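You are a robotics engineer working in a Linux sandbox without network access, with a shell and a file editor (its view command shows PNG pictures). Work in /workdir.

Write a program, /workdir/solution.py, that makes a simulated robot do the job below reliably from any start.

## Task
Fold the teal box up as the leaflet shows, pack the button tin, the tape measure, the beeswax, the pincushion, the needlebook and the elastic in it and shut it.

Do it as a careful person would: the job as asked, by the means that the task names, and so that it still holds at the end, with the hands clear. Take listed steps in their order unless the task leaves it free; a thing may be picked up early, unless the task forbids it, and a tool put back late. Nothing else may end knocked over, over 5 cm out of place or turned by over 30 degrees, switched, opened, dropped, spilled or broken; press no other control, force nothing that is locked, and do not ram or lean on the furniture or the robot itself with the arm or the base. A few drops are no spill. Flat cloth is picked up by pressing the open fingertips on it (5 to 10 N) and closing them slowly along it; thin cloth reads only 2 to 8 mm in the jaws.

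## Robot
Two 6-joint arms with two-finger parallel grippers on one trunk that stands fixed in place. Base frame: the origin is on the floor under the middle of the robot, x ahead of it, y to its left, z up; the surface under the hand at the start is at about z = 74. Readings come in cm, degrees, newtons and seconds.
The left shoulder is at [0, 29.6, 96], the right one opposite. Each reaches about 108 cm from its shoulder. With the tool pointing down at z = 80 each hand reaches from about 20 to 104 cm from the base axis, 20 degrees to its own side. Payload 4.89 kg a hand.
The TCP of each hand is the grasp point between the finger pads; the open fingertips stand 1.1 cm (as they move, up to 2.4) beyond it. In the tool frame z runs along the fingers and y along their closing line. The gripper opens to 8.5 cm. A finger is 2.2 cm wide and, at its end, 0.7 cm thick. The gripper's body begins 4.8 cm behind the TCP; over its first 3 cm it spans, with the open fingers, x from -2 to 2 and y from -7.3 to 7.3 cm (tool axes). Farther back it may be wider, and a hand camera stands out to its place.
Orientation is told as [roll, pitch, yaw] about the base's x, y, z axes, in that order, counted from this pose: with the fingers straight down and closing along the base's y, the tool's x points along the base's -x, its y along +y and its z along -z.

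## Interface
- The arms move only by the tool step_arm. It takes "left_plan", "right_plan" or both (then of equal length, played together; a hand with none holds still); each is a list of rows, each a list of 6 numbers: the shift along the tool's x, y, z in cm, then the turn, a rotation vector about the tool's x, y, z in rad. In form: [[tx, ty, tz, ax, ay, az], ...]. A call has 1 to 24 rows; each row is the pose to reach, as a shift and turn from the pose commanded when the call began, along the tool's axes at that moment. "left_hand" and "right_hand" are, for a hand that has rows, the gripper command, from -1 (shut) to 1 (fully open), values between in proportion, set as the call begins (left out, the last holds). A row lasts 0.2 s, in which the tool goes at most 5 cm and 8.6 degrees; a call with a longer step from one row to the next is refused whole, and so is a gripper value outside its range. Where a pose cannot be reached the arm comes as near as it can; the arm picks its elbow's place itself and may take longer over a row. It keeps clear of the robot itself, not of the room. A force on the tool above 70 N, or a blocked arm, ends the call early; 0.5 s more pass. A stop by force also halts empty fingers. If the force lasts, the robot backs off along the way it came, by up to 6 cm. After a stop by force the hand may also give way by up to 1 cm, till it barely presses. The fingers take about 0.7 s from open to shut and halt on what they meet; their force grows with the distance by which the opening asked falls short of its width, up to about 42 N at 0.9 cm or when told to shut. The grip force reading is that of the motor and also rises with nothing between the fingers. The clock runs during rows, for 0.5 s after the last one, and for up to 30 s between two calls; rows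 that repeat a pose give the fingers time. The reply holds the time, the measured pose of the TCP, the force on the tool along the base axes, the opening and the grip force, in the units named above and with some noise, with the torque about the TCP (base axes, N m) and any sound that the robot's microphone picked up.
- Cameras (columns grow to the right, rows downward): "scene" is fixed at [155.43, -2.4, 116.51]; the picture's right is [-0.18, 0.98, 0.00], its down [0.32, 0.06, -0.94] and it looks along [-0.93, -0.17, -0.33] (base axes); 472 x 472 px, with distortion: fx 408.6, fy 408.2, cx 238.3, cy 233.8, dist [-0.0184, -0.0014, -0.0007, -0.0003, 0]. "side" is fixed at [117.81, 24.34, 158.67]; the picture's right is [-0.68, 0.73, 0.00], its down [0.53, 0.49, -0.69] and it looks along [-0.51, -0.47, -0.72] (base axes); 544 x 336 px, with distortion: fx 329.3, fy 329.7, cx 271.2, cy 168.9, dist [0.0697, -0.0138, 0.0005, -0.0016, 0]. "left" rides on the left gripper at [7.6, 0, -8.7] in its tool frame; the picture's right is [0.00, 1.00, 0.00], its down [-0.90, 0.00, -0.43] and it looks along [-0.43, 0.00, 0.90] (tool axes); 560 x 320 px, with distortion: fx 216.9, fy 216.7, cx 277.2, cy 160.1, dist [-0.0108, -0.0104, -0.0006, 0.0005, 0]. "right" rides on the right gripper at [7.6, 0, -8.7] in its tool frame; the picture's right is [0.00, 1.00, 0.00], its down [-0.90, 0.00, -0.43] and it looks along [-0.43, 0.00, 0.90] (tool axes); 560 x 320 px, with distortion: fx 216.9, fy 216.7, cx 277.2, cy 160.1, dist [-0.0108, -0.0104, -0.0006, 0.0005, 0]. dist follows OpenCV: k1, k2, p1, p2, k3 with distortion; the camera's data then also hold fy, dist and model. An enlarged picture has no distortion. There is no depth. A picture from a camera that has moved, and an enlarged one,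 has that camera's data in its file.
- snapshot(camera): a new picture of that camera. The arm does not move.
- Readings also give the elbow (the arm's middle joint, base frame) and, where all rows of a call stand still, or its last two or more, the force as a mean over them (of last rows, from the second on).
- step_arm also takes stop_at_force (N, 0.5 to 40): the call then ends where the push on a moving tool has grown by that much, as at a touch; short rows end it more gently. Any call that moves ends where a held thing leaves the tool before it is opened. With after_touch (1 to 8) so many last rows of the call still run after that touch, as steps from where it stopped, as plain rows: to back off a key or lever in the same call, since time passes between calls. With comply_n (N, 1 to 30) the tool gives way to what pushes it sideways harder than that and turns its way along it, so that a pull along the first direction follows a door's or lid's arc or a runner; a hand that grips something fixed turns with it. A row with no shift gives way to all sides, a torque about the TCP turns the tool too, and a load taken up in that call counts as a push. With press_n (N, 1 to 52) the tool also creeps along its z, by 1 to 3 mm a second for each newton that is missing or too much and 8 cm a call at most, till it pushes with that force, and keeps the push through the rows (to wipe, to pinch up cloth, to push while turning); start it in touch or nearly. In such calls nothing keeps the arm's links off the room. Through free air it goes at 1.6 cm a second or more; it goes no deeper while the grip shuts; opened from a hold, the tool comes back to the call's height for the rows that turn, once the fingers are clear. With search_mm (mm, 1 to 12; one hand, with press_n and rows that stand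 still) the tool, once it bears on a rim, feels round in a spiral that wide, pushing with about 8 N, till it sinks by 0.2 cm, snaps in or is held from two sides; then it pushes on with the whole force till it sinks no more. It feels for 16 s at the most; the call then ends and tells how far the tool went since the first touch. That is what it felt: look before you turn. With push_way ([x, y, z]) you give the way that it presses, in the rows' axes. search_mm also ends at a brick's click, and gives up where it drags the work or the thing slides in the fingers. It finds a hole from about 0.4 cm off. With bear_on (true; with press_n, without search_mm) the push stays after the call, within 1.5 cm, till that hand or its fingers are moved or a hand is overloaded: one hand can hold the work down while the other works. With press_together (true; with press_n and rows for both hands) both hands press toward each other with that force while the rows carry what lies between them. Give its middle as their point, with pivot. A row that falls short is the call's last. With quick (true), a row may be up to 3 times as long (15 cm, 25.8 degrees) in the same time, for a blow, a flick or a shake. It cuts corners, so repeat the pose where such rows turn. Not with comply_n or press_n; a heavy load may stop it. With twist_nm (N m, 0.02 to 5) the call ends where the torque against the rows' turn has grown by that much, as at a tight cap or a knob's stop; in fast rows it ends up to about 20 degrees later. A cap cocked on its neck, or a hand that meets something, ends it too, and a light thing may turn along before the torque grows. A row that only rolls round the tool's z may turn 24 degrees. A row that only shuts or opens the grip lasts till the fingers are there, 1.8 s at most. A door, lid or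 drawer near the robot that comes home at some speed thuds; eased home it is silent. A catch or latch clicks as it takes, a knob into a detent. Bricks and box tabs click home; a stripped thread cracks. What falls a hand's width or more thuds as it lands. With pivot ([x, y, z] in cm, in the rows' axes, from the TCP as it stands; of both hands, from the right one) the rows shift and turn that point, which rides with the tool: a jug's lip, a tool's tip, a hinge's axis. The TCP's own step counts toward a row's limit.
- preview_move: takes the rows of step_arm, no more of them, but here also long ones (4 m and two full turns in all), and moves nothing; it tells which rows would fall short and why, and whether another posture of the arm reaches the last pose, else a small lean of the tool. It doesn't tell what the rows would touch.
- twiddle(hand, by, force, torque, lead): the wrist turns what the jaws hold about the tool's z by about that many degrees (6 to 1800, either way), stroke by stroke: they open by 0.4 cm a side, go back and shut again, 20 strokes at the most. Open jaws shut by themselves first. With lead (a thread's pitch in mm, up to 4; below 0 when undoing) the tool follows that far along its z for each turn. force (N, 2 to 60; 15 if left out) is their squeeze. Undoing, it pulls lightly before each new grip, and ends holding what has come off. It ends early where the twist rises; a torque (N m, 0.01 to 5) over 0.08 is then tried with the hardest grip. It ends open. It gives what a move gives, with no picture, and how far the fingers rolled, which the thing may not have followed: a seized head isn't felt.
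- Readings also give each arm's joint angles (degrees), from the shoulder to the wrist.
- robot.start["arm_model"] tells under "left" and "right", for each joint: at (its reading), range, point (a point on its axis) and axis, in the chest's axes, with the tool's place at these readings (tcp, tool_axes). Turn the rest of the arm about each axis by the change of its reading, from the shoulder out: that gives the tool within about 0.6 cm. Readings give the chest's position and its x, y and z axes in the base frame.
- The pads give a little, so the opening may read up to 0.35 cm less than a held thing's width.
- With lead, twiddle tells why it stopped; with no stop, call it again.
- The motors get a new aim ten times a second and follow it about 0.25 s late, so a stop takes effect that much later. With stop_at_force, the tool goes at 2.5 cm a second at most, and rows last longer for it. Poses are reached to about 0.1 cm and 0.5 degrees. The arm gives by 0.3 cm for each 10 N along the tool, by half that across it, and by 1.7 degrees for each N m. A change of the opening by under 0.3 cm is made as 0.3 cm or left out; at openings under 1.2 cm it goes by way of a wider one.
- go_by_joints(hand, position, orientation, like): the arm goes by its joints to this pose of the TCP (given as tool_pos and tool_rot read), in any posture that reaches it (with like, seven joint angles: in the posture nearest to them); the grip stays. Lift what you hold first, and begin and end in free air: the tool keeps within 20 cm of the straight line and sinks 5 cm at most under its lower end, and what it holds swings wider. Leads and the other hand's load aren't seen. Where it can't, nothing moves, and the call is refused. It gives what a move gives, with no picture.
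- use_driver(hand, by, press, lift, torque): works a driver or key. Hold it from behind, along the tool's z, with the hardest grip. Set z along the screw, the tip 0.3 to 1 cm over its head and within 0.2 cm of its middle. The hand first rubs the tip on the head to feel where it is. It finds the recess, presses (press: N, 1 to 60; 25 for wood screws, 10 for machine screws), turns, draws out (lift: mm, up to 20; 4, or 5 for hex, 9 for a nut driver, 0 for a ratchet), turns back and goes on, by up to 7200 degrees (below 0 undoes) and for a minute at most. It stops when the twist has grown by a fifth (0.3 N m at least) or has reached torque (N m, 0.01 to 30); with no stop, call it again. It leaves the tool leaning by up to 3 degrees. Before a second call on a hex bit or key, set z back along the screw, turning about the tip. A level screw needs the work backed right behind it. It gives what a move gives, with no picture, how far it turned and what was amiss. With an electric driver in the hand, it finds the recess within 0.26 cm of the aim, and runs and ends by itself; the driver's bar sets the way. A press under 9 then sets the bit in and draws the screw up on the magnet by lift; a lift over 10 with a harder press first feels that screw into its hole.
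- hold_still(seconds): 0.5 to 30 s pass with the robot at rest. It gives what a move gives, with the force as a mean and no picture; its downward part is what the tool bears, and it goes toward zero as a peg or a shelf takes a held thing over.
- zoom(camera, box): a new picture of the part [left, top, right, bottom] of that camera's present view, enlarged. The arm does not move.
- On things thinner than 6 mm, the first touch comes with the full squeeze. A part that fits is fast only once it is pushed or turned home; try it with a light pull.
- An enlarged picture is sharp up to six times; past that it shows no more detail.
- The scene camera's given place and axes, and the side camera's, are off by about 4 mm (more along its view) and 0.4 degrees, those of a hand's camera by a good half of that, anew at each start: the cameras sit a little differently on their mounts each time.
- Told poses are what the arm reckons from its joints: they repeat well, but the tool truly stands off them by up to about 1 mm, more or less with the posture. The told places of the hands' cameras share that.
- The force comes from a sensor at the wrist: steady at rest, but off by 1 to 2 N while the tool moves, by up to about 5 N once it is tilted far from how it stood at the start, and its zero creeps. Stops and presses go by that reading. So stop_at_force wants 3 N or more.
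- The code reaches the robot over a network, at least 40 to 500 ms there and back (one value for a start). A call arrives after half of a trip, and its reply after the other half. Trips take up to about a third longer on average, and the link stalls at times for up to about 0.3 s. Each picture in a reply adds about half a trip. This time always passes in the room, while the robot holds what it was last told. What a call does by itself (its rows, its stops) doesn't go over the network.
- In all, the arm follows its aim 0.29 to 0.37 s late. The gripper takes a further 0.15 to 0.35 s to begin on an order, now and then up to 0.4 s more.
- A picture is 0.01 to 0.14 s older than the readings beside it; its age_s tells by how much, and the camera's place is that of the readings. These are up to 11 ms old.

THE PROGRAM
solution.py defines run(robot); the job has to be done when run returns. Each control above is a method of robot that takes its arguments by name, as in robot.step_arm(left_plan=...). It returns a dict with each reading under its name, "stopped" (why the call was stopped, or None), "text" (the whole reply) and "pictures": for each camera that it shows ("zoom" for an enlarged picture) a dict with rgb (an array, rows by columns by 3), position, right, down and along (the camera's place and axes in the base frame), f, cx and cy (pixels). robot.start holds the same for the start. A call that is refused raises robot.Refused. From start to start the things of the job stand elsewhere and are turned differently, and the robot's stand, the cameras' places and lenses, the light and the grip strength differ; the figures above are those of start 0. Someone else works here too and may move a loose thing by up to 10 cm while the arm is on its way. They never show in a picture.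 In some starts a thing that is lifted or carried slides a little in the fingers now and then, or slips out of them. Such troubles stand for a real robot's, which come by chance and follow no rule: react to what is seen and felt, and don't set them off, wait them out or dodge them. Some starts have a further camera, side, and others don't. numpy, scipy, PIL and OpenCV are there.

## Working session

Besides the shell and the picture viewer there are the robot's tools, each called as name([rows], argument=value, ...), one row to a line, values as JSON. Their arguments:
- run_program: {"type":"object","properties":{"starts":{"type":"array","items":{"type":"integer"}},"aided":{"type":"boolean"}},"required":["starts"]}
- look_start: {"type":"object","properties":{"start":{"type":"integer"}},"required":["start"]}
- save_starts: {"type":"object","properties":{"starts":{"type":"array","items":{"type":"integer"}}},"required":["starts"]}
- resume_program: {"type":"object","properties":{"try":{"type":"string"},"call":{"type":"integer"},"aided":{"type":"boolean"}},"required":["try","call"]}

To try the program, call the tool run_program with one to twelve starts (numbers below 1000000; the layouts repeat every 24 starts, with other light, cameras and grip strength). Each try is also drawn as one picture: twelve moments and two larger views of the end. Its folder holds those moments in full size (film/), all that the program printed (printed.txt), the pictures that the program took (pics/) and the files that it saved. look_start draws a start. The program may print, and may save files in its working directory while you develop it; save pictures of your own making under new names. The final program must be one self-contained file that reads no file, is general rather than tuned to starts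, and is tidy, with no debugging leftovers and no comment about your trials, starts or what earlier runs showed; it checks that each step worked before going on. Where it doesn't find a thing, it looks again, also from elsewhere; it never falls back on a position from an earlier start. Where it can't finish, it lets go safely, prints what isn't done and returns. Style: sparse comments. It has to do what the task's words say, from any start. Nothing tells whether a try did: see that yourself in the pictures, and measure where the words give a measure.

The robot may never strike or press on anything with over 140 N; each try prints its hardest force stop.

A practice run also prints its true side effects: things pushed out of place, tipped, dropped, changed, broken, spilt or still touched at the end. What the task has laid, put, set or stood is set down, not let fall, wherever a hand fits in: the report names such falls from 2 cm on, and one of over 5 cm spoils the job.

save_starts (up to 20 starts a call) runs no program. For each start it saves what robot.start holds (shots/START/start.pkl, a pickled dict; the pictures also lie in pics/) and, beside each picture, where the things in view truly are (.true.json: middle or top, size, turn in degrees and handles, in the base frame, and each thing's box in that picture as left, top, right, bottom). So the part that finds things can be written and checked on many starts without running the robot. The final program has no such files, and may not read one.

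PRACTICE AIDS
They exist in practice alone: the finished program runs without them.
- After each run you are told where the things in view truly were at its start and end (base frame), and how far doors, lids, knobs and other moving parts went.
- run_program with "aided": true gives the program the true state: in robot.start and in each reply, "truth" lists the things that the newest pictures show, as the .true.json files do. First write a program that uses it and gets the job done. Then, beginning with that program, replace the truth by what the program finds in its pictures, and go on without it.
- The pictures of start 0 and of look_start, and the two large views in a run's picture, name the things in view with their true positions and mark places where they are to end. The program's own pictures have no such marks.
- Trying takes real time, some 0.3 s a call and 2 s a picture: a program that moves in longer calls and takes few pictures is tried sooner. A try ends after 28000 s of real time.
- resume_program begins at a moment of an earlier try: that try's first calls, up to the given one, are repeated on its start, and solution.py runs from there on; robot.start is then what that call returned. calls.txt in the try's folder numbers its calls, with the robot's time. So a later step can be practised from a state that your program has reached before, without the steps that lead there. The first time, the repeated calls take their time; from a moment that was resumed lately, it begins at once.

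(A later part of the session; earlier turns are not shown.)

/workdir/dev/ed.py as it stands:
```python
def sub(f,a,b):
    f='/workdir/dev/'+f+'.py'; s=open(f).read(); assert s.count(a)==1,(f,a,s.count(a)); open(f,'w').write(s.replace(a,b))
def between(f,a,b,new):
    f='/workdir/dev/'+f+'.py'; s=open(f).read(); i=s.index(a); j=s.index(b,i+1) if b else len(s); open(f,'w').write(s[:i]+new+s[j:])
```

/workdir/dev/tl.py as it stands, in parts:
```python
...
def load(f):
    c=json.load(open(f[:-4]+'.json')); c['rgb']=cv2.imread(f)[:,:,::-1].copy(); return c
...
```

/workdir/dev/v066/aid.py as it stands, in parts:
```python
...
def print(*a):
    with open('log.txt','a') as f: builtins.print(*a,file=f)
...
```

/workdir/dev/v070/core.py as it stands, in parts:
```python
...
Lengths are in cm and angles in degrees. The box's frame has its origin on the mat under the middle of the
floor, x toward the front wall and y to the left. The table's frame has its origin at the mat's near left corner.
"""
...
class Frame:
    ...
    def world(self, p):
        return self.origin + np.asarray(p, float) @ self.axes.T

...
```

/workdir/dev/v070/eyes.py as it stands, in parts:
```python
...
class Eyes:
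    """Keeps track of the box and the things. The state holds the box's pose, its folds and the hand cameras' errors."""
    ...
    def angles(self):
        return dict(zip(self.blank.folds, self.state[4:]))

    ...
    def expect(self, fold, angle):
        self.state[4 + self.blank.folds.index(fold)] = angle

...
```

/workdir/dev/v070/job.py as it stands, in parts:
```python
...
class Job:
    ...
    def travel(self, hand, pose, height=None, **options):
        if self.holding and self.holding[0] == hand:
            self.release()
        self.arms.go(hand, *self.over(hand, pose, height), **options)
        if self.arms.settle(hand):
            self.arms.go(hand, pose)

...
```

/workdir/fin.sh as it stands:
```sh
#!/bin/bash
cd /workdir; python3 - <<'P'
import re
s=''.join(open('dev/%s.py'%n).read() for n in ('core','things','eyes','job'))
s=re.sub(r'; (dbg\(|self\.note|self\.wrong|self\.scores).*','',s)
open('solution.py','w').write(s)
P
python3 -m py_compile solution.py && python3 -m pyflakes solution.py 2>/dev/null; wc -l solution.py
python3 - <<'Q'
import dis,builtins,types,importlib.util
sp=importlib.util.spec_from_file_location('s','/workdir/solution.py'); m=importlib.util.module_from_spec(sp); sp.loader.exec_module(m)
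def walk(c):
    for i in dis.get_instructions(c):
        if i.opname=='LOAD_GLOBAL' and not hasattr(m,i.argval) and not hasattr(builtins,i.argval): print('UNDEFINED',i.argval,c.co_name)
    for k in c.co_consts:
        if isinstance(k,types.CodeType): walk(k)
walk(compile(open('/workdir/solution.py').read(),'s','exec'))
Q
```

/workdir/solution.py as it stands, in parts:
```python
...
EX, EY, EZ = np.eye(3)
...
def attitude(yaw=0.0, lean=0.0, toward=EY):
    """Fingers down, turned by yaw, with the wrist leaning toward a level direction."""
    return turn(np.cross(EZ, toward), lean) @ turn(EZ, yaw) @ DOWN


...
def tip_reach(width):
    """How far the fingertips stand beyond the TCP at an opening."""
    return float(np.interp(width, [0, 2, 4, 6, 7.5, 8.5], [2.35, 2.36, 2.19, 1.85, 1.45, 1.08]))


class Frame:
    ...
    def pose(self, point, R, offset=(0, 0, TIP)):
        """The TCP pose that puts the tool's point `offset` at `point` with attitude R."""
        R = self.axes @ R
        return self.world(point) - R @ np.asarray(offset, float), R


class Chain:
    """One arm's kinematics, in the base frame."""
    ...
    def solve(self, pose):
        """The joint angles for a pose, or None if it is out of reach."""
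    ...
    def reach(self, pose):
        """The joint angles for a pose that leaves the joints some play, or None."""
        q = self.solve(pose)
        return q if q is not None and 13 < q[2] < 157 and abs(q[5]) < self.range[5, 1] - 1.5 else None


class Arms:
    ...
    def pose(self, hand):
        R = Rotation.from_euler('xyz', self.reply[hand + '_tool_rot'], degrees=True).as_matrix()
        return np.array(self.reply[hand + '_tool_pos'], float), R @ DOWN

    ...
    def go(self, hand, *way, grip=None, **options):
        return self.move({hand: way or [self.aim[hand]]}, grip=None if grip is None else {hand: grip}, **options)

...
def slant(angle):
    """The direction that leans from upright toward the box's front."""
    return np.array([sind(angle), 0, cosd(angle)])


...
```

View /workdir/runs/070_start2425/film.png

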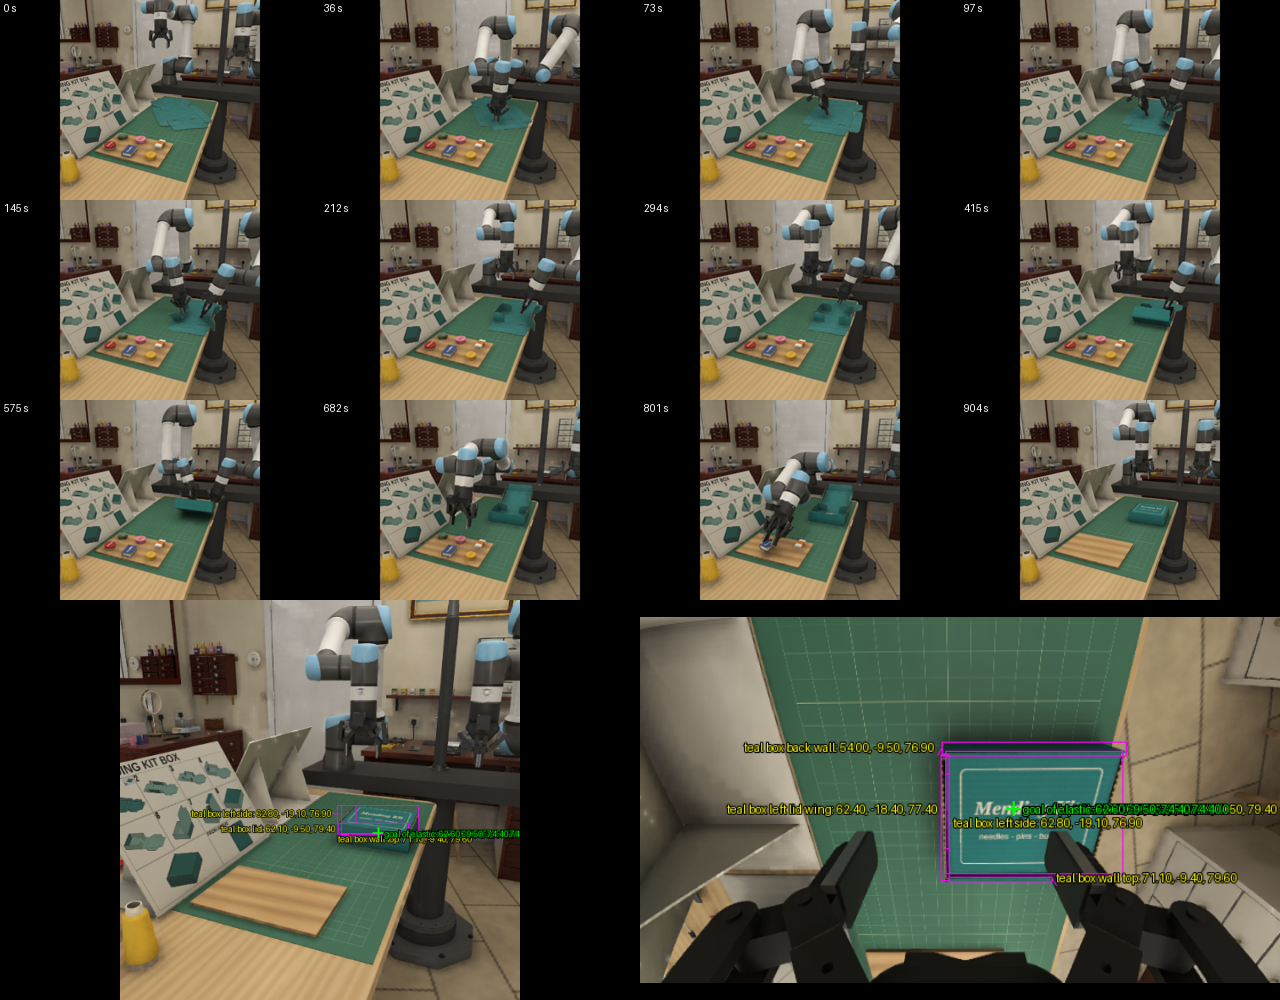

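View /workdir/runs/070_start2432/film.png

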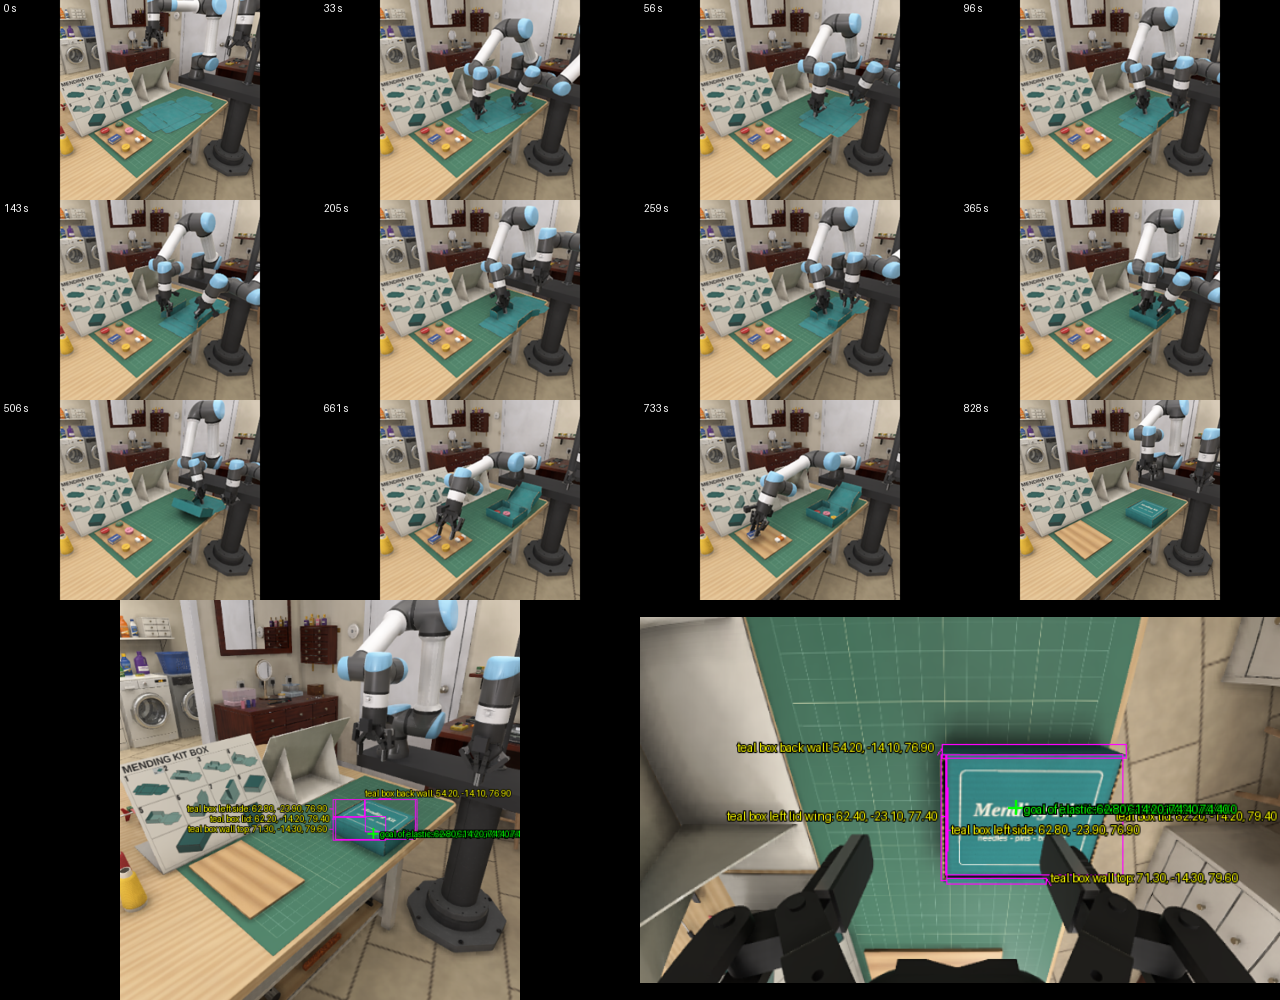

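```bash
cd /workdir; python3 - <<'P'
from PIL import Image, ImageDraw
import glob
ds=sorted(glob.glob('runs/070_*'))
W,H=400,230
im=Image.new('RGB',(W*4,H*3))
for i,d in enumerate(ds):
    f=Image.open(d+'/film.png').convert('RGB').crop((640,615,1280,985)).resize((W,H))
    ImageDraw.Draw(f).text((4,4),d[-4:],fill=(255,0,0))
    im.paste(f,(i%4*W,i//4*H))
im.save('/tmp/ends070.png')
P
sed -n 118,200p runs/070_start2425/calls.txt | tr '\n' ';'; echo; ls runs/070_start2425/pics | tr '\n' ' '
```

```text
118 297.5 s step_arm;119 302.0 s step_arm;120 303.4 s step_arm;121 305.7 s step_arm;122 307.9 s step_arm;123 308.1 s snapshot;124 314.0 s step_arm;125 315.6 s step_arm;126 317.0 s step_arm;127 318.2 s step_arm;128 321.6 s step_arm;129 324.7 s step_arm;130 329.3 s step_arm;131 332.4 s step_arm;132 336.0 s step_arm;133 336.2 s snapshot;134 339.5 s step_arm;135 343.4 s step_arm;136 347.5 s step_arm;137 349.8 s step_arm;138 351.3 s step_arm;139 355.8 s step_arm;140 357.1 s step_arm;141 359.2 s step_arm;142 361.4 s step_arm;143 361.6 s snapshot;144 367.7 s step_arm;145 369.2 s step_arm;146 370.9 s step_arm;147 372.0 s step_arm;148 376.9 s step_arm;149 380.2 s step_arm;150 385.1 s step_arm;151 388.9 s hold_still;152 392.4 s step_arm;153 395.9 s step_arm;154 396.1 s snapshot;155 399.9 s step_arm;156 402.5 s step_arm;157 406.2 s step_arm;158 408.3 s step_arm;159 408.5 s snapshot;160 414.6 s step_arm;161 416.2 s step_arm;162 417.9 s step_arm;163 419.0 s step_arm;164 423.1 s step_arm;165 425.1 s step_arm;166 428.6 s step_arm;167 430.2 s step_arm;168 431.7 s step_arm;169 434.4 s step_arm;170 436.0 s step_arm;171 437.4 s step_arm;172 438.6 s step_arm;173 440.9 s step_arm;174 442.7 s step_arm;175 444.8 s step_arm;176 450.5 s step_arm;177 452.0 s step_arm;178 454.1 s step_arm;179 455.9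 s step_arm;180 458.4 s step_arm;181 460.7 s step_arm;182 463.8 s step_arm;183 465.7 s step_arm;184 469.5 s step_arm;185 469.7 s snapshot;186 475.8 s step_arm;187 478.6 s step_arm;188 479.9 s step_arm;189 483.6 s step_arm;190 483.8 s snapshot;191 487.3 s step_arm;192 490.4 s step_arm;193 491.9 s step_arm;194 493.4 s step_arm;195 494.6 s step_arm;196 496.9 s step_arm;197 498.6 s step_arm;198 500.9 s step_arm;199 505.2 s step_arm;200 507.9 s step_arm;
000_left.json 000_left.png 000_right.json 000_right.png 000_scene.json 000_scene.png 000_side.json 000_side.png 002_scene.json 002_scene.png 003_left.json 003_left.png 004_right.json 004_right.png 006_left.json 006_left.png 009_right.json 009_right.png 011_left.json 011_left.png 014_right.json 014_right.png 031_left.json 031_left.png 044_left.json 044_left.png 066_left.json 066_left.png 088_right.json 088_right.png 113_right.json 113_right.png 145_left.json 145_left.png 156_left.json 156_left.png 168_left.json 168_left.png 179_left.json 179_left.png 192_right.json 192_right.png 197_right.json 197_right.png 226_right.json 226_right.png 231_right.json 231_right.png 246_right.json 246_right.png 257_right.json 257_right.png 274_left.json 274_left.png 286_left.json 286_left.png 295_left.json 295_left.png 300_right.json 300_right.png 302_right.json 302_right.png 305_right.json 305_right.png 315_right.json 315_right.png 318_right.json 318_right.png 321_right.json 321_right.png 331_right.json 331_right.png 335_right.json 335_right.png 338_right.json 338_right.png 349_right.json 349_right.png 352_right.json 352_right.png 355_right.json 355_right.png 365_right.json 365_right.png 367_right.json 367_right.png 370_right.json 370_right.png 381_right.json 381_right.png 384_right.json 384_right.png 387_right.json 387_right.png 398_right.json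 398_right.png 420_right.json 420_right.png 
```

View /tmp/ends070.png

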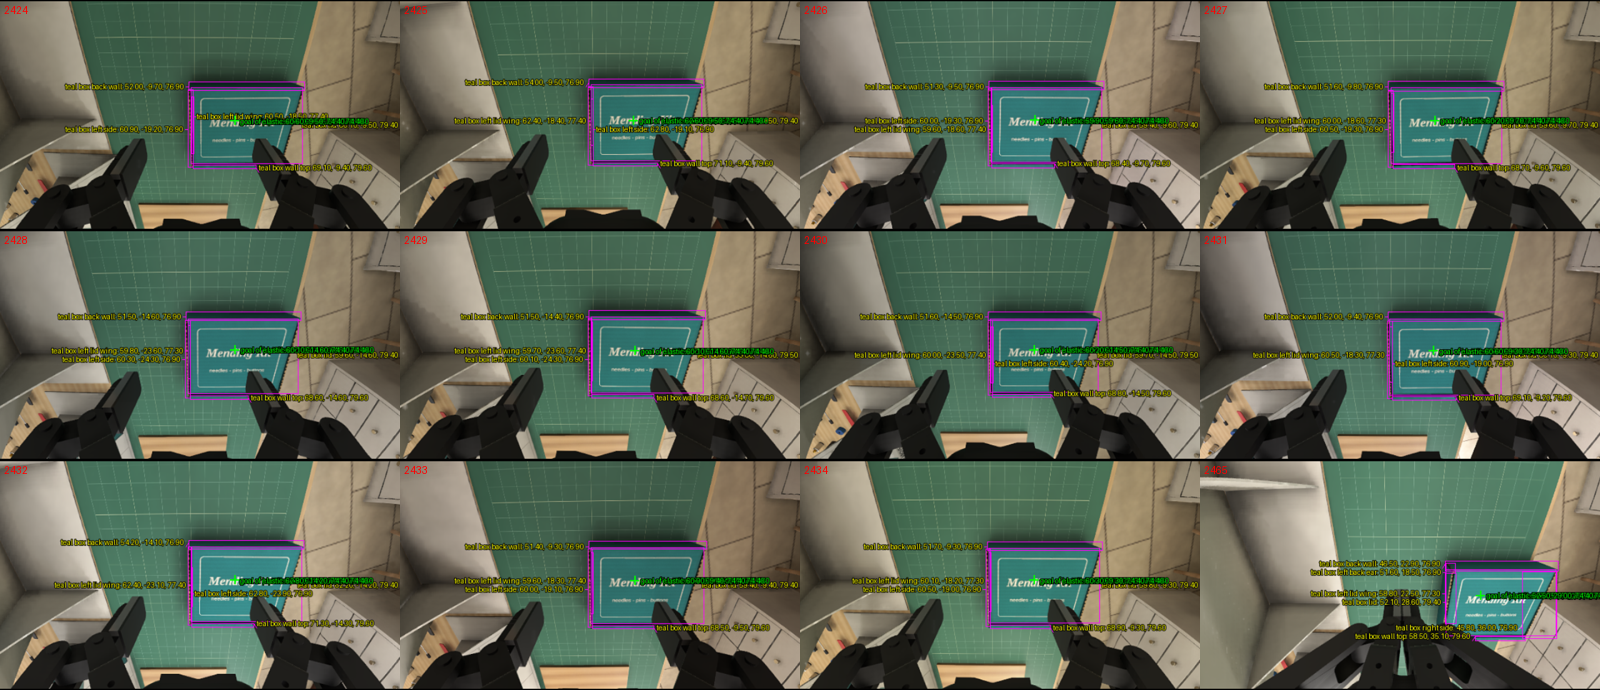

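```bash
cd /workdir; ls shots | tr '\n' ' '; cat > dev/k12.py <<'P'
import sys,pickle,importlib.util,numpy as np
sp=importlib.util.spec_from_file_location('s','/workdir/solution.py'); m=importlib.util.module_from_spec(sp); sp.loader.exec_module(m)
globals().update(vars(m))
st=pickle.load(open('/workdir/shots/25/start.pkl','rb'))
ch=Chain(st,'right'); hand='right'
for bx,by in ((60,-6.8),(62.1,-6.9),(62.6,-6.9),(63.2,-6.5),(64,-6.0)):
  box=Frame([bx,by,74.1],0); yaw=90; outward=attitude(yaw).T@EX
  at=lambda x,z,w,lean=0:box.pose([x,0,z],attitude(yaw,lean,EX),outward*w/2+tip_reach(w)*EZ)
  out=[]
  for now in (40,46,52,58,66):
    lean=np.interp(now,[30,80],[25,42])
    beside=[8.65,0,.15]+5.35*slant(90-now)+1.5*slant(90+lean)
    p,R=at(*(beside+4.5*slant(lean))[::2],8.0,lean)
    r=[]
    for z in (p[2],74.1+14.5,74.1+16.5):
        q=ch.solve((np.r_[p[:2],z],R)); r.append('--' if q is None else '%.0f'%q[2])
    out.append('FW%d z%.1f '%(now,p[2]-74.1)+'/'.join(r))
  q=ch.solve(at(9,4.55,6.4,42))
  print(bx,by,' | '.join(out),' lean42:',None if q is None else round(q[2]))
P
python3 dev/k12.py
```

```text
0 1 10 11 12 13 14 15 16 17 18 19 2 20 21 22 23 24 25 26 27 28 29 3 30 31 32 33 34 35 36 37 38 39 4 40 41 5 6 65 7 8 89 9 60 -6.8 FW40 z9.8 36/32/29 | FW46 z10.2 33/28/25 | FW52 z10.6 29/24/21 | FW58 z10.9 26/20/16 | FW66 z11.1 20/13/6  lean42: 36
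62.1 -6.9 FW40 z9.8 27/20/16 | FW46 z10.2 22/14/7 | FW52 z10.6 16/2/-- | FW58 z10.9 6/--/-- | FW66 z11.1 --/--/--  lean42: 26
62.6 -6.9 FW40 z9.8 24/16/11 | FW46 z10.2 18/8/-- | FW52 z10.6 10/--/-- | FW58 z10.9 --/--/-- | FW66 z11.1 --/--/--  lean42: 23
63.2 -6.5 FW40 z9.8 18/6/-- | FW46 z10.2 10/--/-- | FW52 z10.6 --/--/-- | FW58 z10.9 --/--/-- | FW66 z11.1 --/--/--  lean42: 18
64 -6.0 FW40 z9.8 7/--/-- | FW46 z10.2 --/--/-- | FW52 z10.6 --/--/-- | FW58 z10.9 --/--/-- | FW66 z11.1 --/--/--  lean42: 5
```

```bash
cd /workdir; python3 - <<'P'
import sys; sys.path.insert(0,'dev')
from ed import sub
sub('job',"""        self.travel(hand, at(*(beside + 4.5 * slant(lean))[::2], 8.0, lean), grip=8.0)
        arms.go(hand, at(*(beside - slant(lean))[::2], 8.0, lean), *map(wall, np.linspace(now - 8, 90, 8)), step=1.2)
""","""        over, behind = (beside + 1.5 * slant(lean))[::2], (beside - slant(lean))[::2]
        # The hand comes in more upright, since leaning away from the robot costs reach.
        self.travel(hand, at(*(over + [0, 5]), 8.0, lean - 15), grip=8.0)
        arms.go(hand, at(*over, 8.0, lean), at(*behind, 8.0, lean), *map(wall, np.linspace(now - 8, 90, 8)), step=1.2)
""")
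P
cat fk.sh dev/fake.py dev/fake2.py
```

```text
#!/bin/bash
cd /workdir; printf '%s\n' "$@" | xargs -P2 -I{} sh -c 'python3 dev/fake.py {} 2 > /tmp/f{}.txt 2>&1'
for s in "$@"; do echo == $s; grep -E "${G:-.}" /tmp/f$s.txt; done
# dry run: perfect arms, no physics; checks reach, row limits and clearances.  fake.py START [every]
import time,pickle,sys,json,glob,os,inspect
exec(''.join(open('/workdir/dev/%s.py'%n).read() for n in ('core','things','eyes','job','aid')))
print=builtins.print; LEVEL[0]=-1; V=len(sys.argv)>3; EVERY=int(sys.argv[2]) if len(sys.argv)>2 else 3
def spheres(ch,q):
    c,C,pts,ax=ch.forward(q); el,w1,w2=pts[2],pts[3],pts[4]; wc=c-24.2*C[:,2]; out=[]
    def seg(a,b,r):
        for t in np.linspace(0,1,max(2,int(np.linalg.norm(b-a)/2.5))): out.append(np.r_[a+(b-a)*t,r])
    lat=(w2-w1)/np.linalg.norm(w2-w1); d=(wc-w2)/np.linalg.norm(wc-w2)
    seg(pts[1],el+13.8*lat,5.4); seg(el,el+14.5*lat,5.8); seg(el,w1,4.2); seg(w1-1.5*lat,w2,4.2); seg(w2-1.5*d,wc,4.2); seg(wc-1.5*C[:,2],c-9*C[:,2],4.0)
    seg(c-9.6*C[:,2]+7.3*C[:,0],c-9.6*C[:,2]-3.4*C[:,0],2.4); seg(c-6*C[:,2]+5*C[:,1],c-6*C[:,2]-5*C[:,1],2.3); seg(c-6*C[:,2],c+1*C[:,2],1.5)
    return np.array(out)
def gap(A,B): return (np.linalg.norm(A[:,None,:3]-B[None,:,:3],axis=2)-A[:,None,3]-B[None,:,3]).min()
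LF=np.array([[x,-58.5+13.5*t,74+26.5*t,0] for x in np.arange(27,69.1,2) for t in np.linspace(0,1,14)]+[[x,-39.3-9*t,74+19*t,0] for x in (36,60) for t in np.linspace(0,1,10)]+[[x,-38-13.5*t,74+26.5*t,0] for x in np.arange(71,114.1,2) for t in np.linspace(0,1,14)])+[-20.8,-1.7,-74.07,0]
class Fake:
    class Refused(Exception): pass
    def __init__(s,n):
        s.start=pickle.load(open(f'/workdir/shots/{n}/start.pkl','rb')); s.r=dict(s.start); s.r['text']=''; s.t=0; s.a=Arms(s); s.log={}; s.k=0; s.th={}; s.n=0; s.cams={}
        s.truth=list({t['name']:t for f in glob.glob(f'/workdir/shots/{n}/pics/*.true.json') for t in json.load(open(f))['things']}.values()); s.th={t['name']:t for t in s.truth}
        s.P={h:s.a.pose(h) for h in HANDS}; s.q={h:s.a.chains[h].solve(s.P[h]) for h in HANDS}; s.sp={h:spheres(s.a.chains[h],s.q[h]) for h in HANDS}
    def hold_still(s,seconds): s.t+=seconds; return s.r
    def step_arm(s,**k):
        if time.process_time()-s.__dict__.setdefault('c',time.process_time())>3: print('slow',time.process_time()-s.c,[f.function for f in inspect.stack(0)][3:7])
        try: return s._step(**k)
        finally: s.c=time.process_time()
    def _step(s,**k):
        names=[f.function for f in inspect.stack(0) if f.function not in ('step_arm','_step','play','move','go','<module>','work','ensure','action','<lambda>','feel')]; tag='<'.join(names[:3])
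        L=s.log.setdefault(tag,[99,99,99,0,0,0,99]); s.r=dict(s.r); s.r['stopped']=None; hs=[h for h in HANDS if h+'_plan' in k]; P0=dict(s.P); n=len(k[hs[0]+'_plan']); assert n<=24
        for i in range(n):
            s.k+=1
            for h in hs:
                row=np.array(k[h+'_plan'][i]); p,R=P0[h]; new=(p+R@row[:3],R@Rotation.from_rotvec(row[3:]).as_matrix())
                assert np.linalg.norm(new[0]-s.P[h][0])<5 and np.degrees(np.linalg.norm(rotvec(new[1].T@s.P[h][1])))<8.6
                s.P[h]=new
                if s.k%EVERY and i<n-1: continue
                q=s.a.chains[h].solve(new)
                if q is None or abs(q[5])>175 or abs(q[5]-s.q[h][5])>90: L[3]+=1; V and print(tag,h,job.table.local(new[0]).round(0),np.round(np.hstack(yaw_and_tilt(new[1]))),None if q is None else q.round(0),s.q[h][5].round(0))
                if q is not None: s.q[h]=q; s.sp[h]=spheres(s.a.chains[h],q); L[2]=min(L[2],q[2]); L[5]=max(L[5],q[2]); g=s.sp[h]; L[6]=min(L[6],(np.hypot(np.maximum(0,g[:,0]-15.2),np.maximum(0,g[:,2]-80.5))-g[:,3]).min())
            if s.k%EVERY and i<n-1: continue
            if job.table is None: continue
            lf=LF.copy(); lf[:,:3]=job.table.world(LF[:,:3]); L[0]=min(L[0],*[gap(s.sp[h],lf) for h in hs]); L[1]=min(L[1],gap(s.sp['left'],s.sp['right']))
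        for h in hs:
            s.r[h+'_tool_pos']=s.P[h][0]; s.r[h+'_tool_rot']=Rotation.from_matrix(s.P[h][1]@DOWN).as_euler('xyz',degrees=True); s.r[h+'_joint angles']=np.insert(s.q[h],2,0)
            if h+'_hand' in k: s.r[h+'_grip_width']=max((k[h+'_hand']+1)*4.25+0.2,1.0*('tuck_front' in names))
            s.r[h+'_ft_force']=[0,0,50]
        if k.get('stop_at_force',99)<7:
            h=hs[0]; s.P[h]=(P0[h][0]-2.9*EZ,P0[h][1]); s.r[h+'_tool_pos']=s.P[h][0]; s.r['stopped']='as was asked'
        s.t+=0.2*n+0.8; L[4]+=0.2*n+0.8; s.n+=1; return s.r
Eyes.shot=lambda s,*a,**k:None
Eyes.follow=Eyes.find_blank=Eyes.calibrate=lambda s,*a:True
def gb(e,p):
    T=rb.th; yaw=wrap(T['elastic']['yaw']-177); f=Frame(np.r_[T['elastic']['centre'][:2],74.07],yaw); e.table=Frame(f.world([20.8-93,1.7+13,0]),yaw); e.box=true_state(rb.truth)[0]; return True
Eyes.get_bearings=gb
def lt(e,p): e.things.update({n:Seen(np.r_[rb.th[n]['centre'][:2],74.7],rb.th[n]['yaw']*(THINGS[n].length>0)) for n in THINGS})
Eyes.list_things=lt
_put=Job.put
def put(s,h,n,g):
    _put(s,h,n,g); rb.th[n].update(centre=s.spot(n),yaw=s.placing_yaw(h,n))
Job.put=put
Job.bear=lambda s,h,p,f:s.arms.go(h,p(0))
Job.catch_edge=lambda s,*a:(0,0,0.6)
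Job.take_side=Job.take_side
Job.seat_front=lambda s,h:None
_cg=Job.choose_grasp
def cg(s,h,n,seen):
    r=_cg(s,h,n,seen); print(n,np.round(r),s.arms.chains[h].solve(s.reaching(seen.point,*r[:3])).round(0)) if V else 0; return r
Job.choose_grasp=cg
_ac=Arms.across
def ac(s,h,a,b):
    if s.chains[h].solve(b) is None: print('NOREACH',h,job.table.local(b[0]).round(1),np.round(np.hstack(yaw_and_tilt(job.table.axes.T@b[1]))),[f.function for f in inspect.stack(0)][2:6])
    return _ac(s,h,a,b)
Arms.across=ac
rb=Fake(int(sys.argv[1])); job=Job(rb)
job.recover=lambda:sys.exit()
try: job.work(job.steps()[:2 if os.environ.get('ONLY') else 99])
except Trouble as t: print('TROUBLE',t,[f.name for f in traceback.extract_tb(t.__traceback__)])
print('time %.0f calls %d'%(rb.t,rb.n))
for t,L in rb.log.items():
    if L[0]<3.5 or L[1]<4 or os.environ.get('ALL') or L[2]<12 or L[3] or L[5]>150 or L[6]<2.5: print('%-45s leaflet %.1f arms %.1f elbow %.0f..%.1f beam %.1f unreachable %d'%(t,*L[:3],L[5],L[6],L[3]))
# displaced things: reach and clearance of pick/put.  fake2.py START N
import sys; a=sys.argv[1:]; sys.argv=['x',a[0],'2']
s=open('/workdir/dev/fake.py').read(); exec(s[:s.index('job.recover=')])
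job.survey(); job.place_blank(); job.fold_back(); rng=np.random.default_rng(1); home={n:dict(rb.th[n]) for n in THINGS}
for it in range(int(a[1])):
    for n in THINGS: rb.th[n].update(home[n])
    k=it%6; name=list(THINGS)[k]
    for n in list(THINGS)[:k]: rb.th[n].update(centre=job.spot(n))
    while True:
        an=rng.uniform(0,360); d=rng.uniform(4,10); c=np.array(home[name]['centre'])+d*np.array([cosd(an),sind(an),0]); t=job.table.local(c)
        if -36<t[1]<-1 and t[0]<85 and all(np.linalg.norm((c-rb.th[n]['centre'])[:2])>5.6 for n in THINGS if n!=name): break
    rb.th[name].update(centre=c,yaw=home[name]['yaw']+rng.uniform(-40,40)); job.eyes.things={}; rb.log={}
    try:
        job.overlook(66); g=job.pick('%s'%job.front_hand,name); room=job.finger_room(name,job.reaching(job.eyes.things[name].point,*g[:3]),g.span); job.put(job.front_hand,name,g); job.overlook(40)
        Lg=np.array(list(rb.log.values())); bad=Lg[:,0].min()<2 or Lg[:,1].min()<2 or Lg[:,3].sum() or room<.3
        if bad: print(name,t[:2].round(0),np.round(g),'room %.1f leaflet %.1f arms %.1f unreach %d'%(room,Lg[:,0].min(),Lg[:,1].min(),Lg[:,3].sum()),min(rb.log,key=lambda k:rb.log[k][0]))
    except Trouble as e: print(name,t[:2].round(0),'TROUBLE',e)
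```

```bash
cd /workdir; cat > dev/fake3.py <<'P'
# dry run with the box off its workplace.  fake3.py START DX DY
import sys; a=sys.argv[1:]; sys.argv=['x',a[0],'2']; OFF=[float(a[1]),float(a[2]),0]
s=open('/workdir/dev/fake.py').read(); i=s.index('job.recover='); exec(s[:i])
def fo(e,p):
    w=job.workplace
    if w and np.linalg.norm((w.origin-e.box.origin)[:2])<0.05: e.box=Frame(w.world(OFF),w.yaw)
    if e.angles['front wall']==45: e.expect('front wall',56)
    return True
Eyes.follow=fo
exec(s[i:])
P
(python3 dev/fake3.py 25 1.15 1.0 > /tmp/a.txt 2>&1 & python3 dev/fake3.py 32 1.15 1.0 > /tmp/b.txt 2>&1; wait); (python3 dev/fake3.py 41 1.15 -0.6 > /tmp/c.txt 2>&1 & python3 dev/fake3.py 24 -0.65 -0.6 > /tmp/d.txt 2>&1; wait); tail -n 40 /tmp/a.txt /tmp/b.txt /tmp/c.txt /tmp/d.txt
```

```text
==> /tmp/a.txt <==
slow 3.8675201889999995 ['go', 'travel', 'pick', 'pack']
The box is folded, packed and shut.
time 665 calls 252
fold_panel<wall<fold_side                     leaflet 3.6 arms 3.8 elbow 90..105.8 beam 10.1 unreachable 0
roll_front<roll<fold_front                    leaflet 15.5 arms 1.7 elbow 50..94.2 beam 10.1 unreachable 0
tuck_front<roll<fold_front                    leaflet 10.2 arms 1.7 elbow 16..80.0 beam 10.1 unreachable 2
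lift_off<tuck_front<roll                      leaflet 18.6 arms 2.9 elbow 75..76.6 beam 10.1 unreachable 0
fold_panel<crease_lid                         leaflet 4.1 arms 3.3 elbow 99..136.5 beam 10.1 unreachable 0
travel<hold<crease_lid                        leaflet 6.4 arms 2.8 elbow 99..135.6 beam 10.1 unreachable 0
hold<crease_lid                               leaflet 6.7 arms 2.8 elbow 99..135.6 beam 10.1 unreachable 0
lift_off<hold<crease_lid                      leaflet 35.3 arms 3.3 elbow 99..121.9 beam 10.1 unreachable 0
lift_edge<fold_panel<flap                     leaflet 32.4 arms 2.5 elbow 99..119.8 beam 5.8 unreachable 0
fold_panel<flap<crease_lid                    leaflet 32.5 arms 2.0 elbow 99..120.2 beam 5.0 unreachable 0
travel<pick<pack                              leaflet 2.9 arms 25.5 elbow 19..81.7 beam 10.1 unreachable 0
pick<pack                                     leaflet 3.0 arms 30.1 elbow 12..41.7 beam 9.4 unreachable 0
put<put<pack                                  leaflet 3.2 arms 15.6 elbow 18..108.9 beam 10.1 unreachable 0
lead_flap<shut_lid<shut                       leaflet 16.1 arms 3.4 elbow 51..99.8 beam 10.1 unreachable 0
shut_lid<shut                                 leaflet 15.8 arms 3.5 elbow 99..132.1 beam 10.1 unreachable 0
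lift_off<shut_lid<shut                        leaflet 16.2 arms 3.7 elbow 97..99.3 beam 10.1 unreachable 0

==> /tmp/b.txt <==
The box is folded, packed and shut.
time 664 calls 252
fold_panel<wall<fold_side                     leaflet 4.1 arms 3.8 elbow 85..108.6 beam 10.1 unreachable 0
roll_front<roll<fold_front                    leaflet 16.6 arms 1.7 elbow 58..98.8 beam 10.1 unreachable 0
tuck_front<roll<fold_front                    leaflet 13.5 arms 1.7 elbow 23..85.0 beam 10.1 unreachable 0
lift_off<tuck_front<roll                      leaflet 18.8 arms 2.3 elbow 80..82.0 beam 10.1 unreachable 0
fold_panel<crease_lid                         leaflet 5.5 arms 3.3 elbow 99..139.7 beam 10.1 unreachable 0
travel<hold<crease_lid                        leaflet 7.3 arms 2.8 elbow 99..139.7 beam 10.1 unreachable 0
hold<crease_lid                               leaflet 7.4 arms 2.8 elbow 99..139.7 beam 10.1 unreachable 0
lift_off<hold<crease_lid                      leaflet 35.1 arms 2.9 elbow 99..116.1 beam 10.1 unreachable 0
lift_edge<fold_panel<flap                     leaflet 32.4 arms 2.5 elbow 99..112.0 beam 5.8 unreachable 0
fold_panel<flap<crease_lid                    leaflet 32.5 arms 2.0 elbow 99..112.0 beam 5.6 unreachable 0
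pick<pack                                     leaflet 3.3 arms 27.4 elbow 14..41.0 beam 10.1 unreachable 0
put<put<pack                                  leaflet 3.4 arms 16.7 elbow 17..112.7 beam 10.1 unreachable 0
lead_flap<shut_lid<shut                       leaflet 16.4 arms 3.4 elbow 57..104.3 beam 10.1 unreachable 0
shut_lid<shut                                 leaflet 16.2 arms 3.4 elbow 99..125.8 beam 10.1 unreachable 0
lift_off<shut_lid<shut                        leaflet 16.3 arms 3.5 elbow 99..104.2 beam 10.1 unreachable 0

==> /tmp/c.txt <==
The box is folded, packed and shut.
time 674 calls 256
travel<hover<park                             leaflet 8.5 arms 0.9 elbow 24..147.2 beam 10.1 unreachable 0
lift_edge<fold_panel<wall                     leaflet 3.0 arms 7.7 elbow 53..142.4 beam 10.1 unreachable 0
fold_panel<wall<fold_side                     leaflet 2.2 arms 3.8 elbow 52..142.9 beam 10.1 unreachable 0
travel<start_ear<turn_in                      leaflet 6.8 arms 5.2 elbow 8..145.5 beam 10.1 unreachable 0
start_ear<turn_in<fold_ears                   leaflet 4.0 arms 7.2 elbow 9..150.6 beam 10.1 unreachable 0
roll_front<roll<fold_front                    leaflet 28.4 arms 2.7 elbow 99..124.3 beam 10.1 unreachable 0
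tuck_front<roll<fold_front                    leaflet 25.5 arms 2.3 elbow 88..114.9 beam 10.1 unreachable 0
lift_off<tuck_front<roll                      leaflet 26.1 arms 2.7 elbow 99..113.5 beam 10.1 unreachable 0
travel<hold<crease_lid                        leaflet 6.7 arms 2.8 elbow 97..150.5 beam 10.1 unreachable 0
hold<crease_lid                               leaflet 6.7 arms 2.8 elbow 99..150.5 beam 10.1 unreachable 0
lift_off<hold<crease_lid                      leaflet 7.7 arms 2.9 elbow 99..150.4 beam 10.1 unreachable 0
lift_edge<fold_panel<crease_lid               leaflet 4.9 arms 4.5 elbow 99..153.5 beam 9.3 unreachable 0
fold_panel<crease_lid                         leaflet 5.0 arms 3.3 elbow 99..153.4 beam 9.5 unreachable 0
lift_edge<fold_panel<flap                     leaflet 28.8 arms 2.0 elbow 99..132.5 beam 9.5 unreachable 0
fold_panel<flap<crease_lid                    leaflet 28.8 arms 2.0 elbow 99..129.5 beam 9.3 unreachable 0
travel<hold_corner<tip_lid                    leaflet 2.8 arms 5.1 elbow 34..79.2 beam 10.1 unreachable 0
hold_corner<tip_lid<shut_lid                  leaflet 2.6 arms 5.1 elbow 39..38.9 beam 10.1 unreachable 0
lift_off<release<back_up                      leaflet 3.2 arms 3.8 elbow 37..38.3 beam 10.1 unreachable 0
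lead_flap<shut_lid<shut                       leaflet 29.7 arms 3.4 elbow 99..126.5 beam 10.1 unreachable 0
shut_lid<shut                                 leaflet 9.3 arms 3.5 elbow 99..127.1 beam 10.1 unreachable 0
lift_off<shut_lid<shut                        leaflet 31.7 arms 3.7 elbow 99..126.1 beam 10.1 unreachable 0

==> /tmp/d.txt <==
The box is folded, packed and shut.
time 664 calls 252
lift_edge<fold_panel<wall                     leaflet 2.7 arms 7.7 elbow 97..113.1 beam 10.1 unreachable 0
fold_panel<wall<fold_side                     leaflet 1.9 arms 3.8 elbow 95..113.5 beam 10.1 unreachable 0
start_ear<turn_in<fold_ears                   leaflet 3.2 arms 7.2 elbow 78..130.3 beam 10.1 unreachable 0
roll_front<roll<fold_front                    leaflet 14.6 arms 1.7 elbow 63..102.3 beam 10.1 unreachable 0
tuck_front<roll<fold_front                    leaflet 13.3 arms 1.7 elbow 36..89.0 beam 10.1 unreachable 0
lift_off<tuck_front<roll                      leaflet 17.0 arms 2.9 elbow 84..85.9 beam 10.1 unreachable 0
lift_edge<fold_panel<crease_lid               leaflet 3.1 arms 4.2 elbow 99..142.5 beam 10.1 unreachable 0
fold_panel<crease_lid                         leaflet 2.6 arms 3.3 elbow 99..143.1 beam 10.1 unreachable 0
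travel<hold<crease_lid                        leaflet 4.9 arms 2.8 elbow 99..142.2 beam 10.1 unreachable 0
hold<crease_lid                               leaflet 5.3 arms 2.8 elbow 99..142.3 beam 10.1 unreachable 0
lift_off<hold<crease_lid                      leaflet 33.7 arms 3.3 elbow 99..124.6 beam 10.1 unreachable 0
lift_edge<fold_panel<flap                     leaflet 30.7 arms 2.5 elbow 99..119.8 beam 2.6 unreachable 0
fold_panel<flap<crease_lid                    leaflet 30.9 arms 2.0 elbow 99..120.2 beam 1.7 unreachable 0
pick<pack                                     leaflet 2.9 arms 29.6 elbow 29..54.7 beam 10.1 unreachable 0
lead_flap<shut_lid<shut                       leaflet 14.5 arms 3.4 elbow 63..107.4 beam 10.1 unreachable 0
shut_lid<shut                                 leaflet 14.2 arms 3.4 elbow 99..134.1 beam 10.1 unreachable 0
lift_off<shut_lid<shut                        leaflet 14.4 arms 3.5 elbow 99..107.3 beam 10.1 unreachable 0
```

```bash
cd /workdir; python3 - <<'P'
import sys; sys.path.insert(0,'dev')
from ed import sub
sub('job',"arms.go(hand, at(*over, 8.0, lean), at(*behind","arms.go(hand, at(*over, 8.0, lean - 5), at(*behind")
P
python3 dev/fake3.py 25 1.15 1.0 2>&1 | grep -E 'tuck|folded|NOREACH|Trying'; ./fin.sh; grep -c dbg solution.py; diff solution.py dev/solution_070.py
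python3 - <<'P'
import json,glob
for n in range(24):
    T={t['name']:t for f in glob.glob(f'/workdir/shots/{n}/pics/*.true.json') for t in json.load(open(f))['things']}
    if not T: continue
    print(n,[round(v) for v in T['elastic']['centre'][:2]],end='; ')
P
echo; ls runs | grep -o 'start24[0-9][0-9]' | sort -u | tr '\n' ' '
```

```text
The box is folded, packed and shut.
tuck_front<roll<fold_front                    leaflet 10.2 arms 1.7 elbow 16..80.0 beam 10.1 unreachable 2
lift_off<tuck_front<roll                      leaflet 18.4 arms 2.3 elbow 75..76.9 beam 10.1 unreachable 0
1590 solution.py
0
1137,1140c1137,1138
<         over, behind = (beside + 1.5 * slant(lean))[::2], (beside - slant(lean))[::2]
<         # The hand comes in more upright, since leaning away from the robot costs reach.
<         self.travel(hand, at(*(over + [0, 5]), 8.0, lean - 15), grip=8.0)
<         arms.go(hand, at(*over, 8.0, lean - 5), at(*behind, 8.0, lean), *map(wall, np.linspace(now - 8, 90, 8)), step=1.2)
---
>         self.travel(hand, at(*(beside + 4.5 * slant(lean))[::2], 8.0, lean), grip=8.0)
>         arms.go(hand, at(*(beside - slant(lean))[::2], 8.0, lean), *map(wall, np.linspace(now - 8, 90, 8)), step=1.2)
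0 [93, -13]; 1 [98, -13]; 2 [93, -13]; 3 [93, -13]; 4 [93, -18]; 5 [93, -18]; 6 [93, -18]; 7 [93, -13]; 8 [98, -18]; 9 [93, -13]; 10 [93, -13]; 11 [93, -18]; 12 [93, -13]; 13 [93, -13]; 14 [93, -13]; 15 [93, -13]; 16 [93, -13]; 17 [82, 50]; 18 [93, -18]; 19 [93, -13]; 20 [93, -13]; 21 [93, -13]; 22 [93, -18]; 23 [93, -13]; 
start2400 start2401 start2402 start2403 start2404 start2405 start2406 start2407 start2408 start2409 start2410 start2411 start2412 start2413 start2414 start2415 start2416 start2417 start2418 start2419 start2421 start2422 start2423 start2424 start2425 start2426 start2427 start2428 start2429 start2430 start2431 start2432 start2433 start2434 start2441 start2465 
```

```bash
cd /workdir; sed "s/sys.argv=\['x',a\[0\],'2'\]/sys.argv=['x',a[0],'1','v']/; s/^exec(s\[i:\])/exec(s[i:].replace('else 99','else 8'))/" dev/fake3.py > dev/fake4.py; python3 dev/fake4.py 25 1.15 1.0 2>&1 | grep -E 'tuck'; python3 dev/fake4.py 25 0.5 0.4 2>&1 | grep -E 'tuck'
```

```text
tuck_front<roll<fold_front right [46. -7.  8.] [90. 42.  0.  0.] None -78.0
tuck_front<roll<fold_front right [46. -7.  8.] [90. 42.  0.  0.] None -78.0
tuck_front<roll<fold_front right [46. -7.  8.] [90. 42.  0.  0.] None -78.0
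tuck_front<roll<fold_front                    leaflet 10.2 arms 1.7 elbow 16..80.0 beam 10.1 unreachable 3
lift_off<tuck_front<roll                      leaflet 18.4 arms 2.3 elbow 75..76.9 beam 10.1 unreachable 0
tuck_front<roll<fold_front                    leaflet 9.7 arms 1.7 elbow 15..81.9 beam 10.1 unreachable 0
lift_off<tuck_front<roll                      leaflet 17.9 arms 2.3 elbow 77..78.9 beam 10.1 unreachable 0
```

```bash
cd /workdir; cat > dev/k13.py <<'P'
exec(open('/workdir/dev/k12.py').read().split('for bx,by')[0])
for bx,by in ((62.6,-6.5),(63.15,-5.8),(63.6,-5.8)):
  box=Frame([bx,by,74.1],0); yaw=90; outward=attitude(yaw).T@EX
  at=lambda x,z,w,lean=0:box.pose([x,0,z],attitude(yaw,lean,EX),outward*w/2+tip_reach(w)*EZ)
  p,R=at(9,4.55,4.2,42); d=(p-ch.points[0])*[1,1,0]; d/=np.linalg.norm(d)
  print(bx,by,'short by',next(s for s in np.arange(0,3,.05) if ch.solve((p-s*d,R)) is not None).round(2))
P
python3 dev/k13.py; cp solution.py dev/solution_071.py; mkdir -p dev/v071; cp dev/{core,things,eyes,job}.py dev/v071/
```

```text
62.6 -6.5 short by 0.0
63.15 -5.8 short by 0.2
63.6 -5.8 short by 0.6
```

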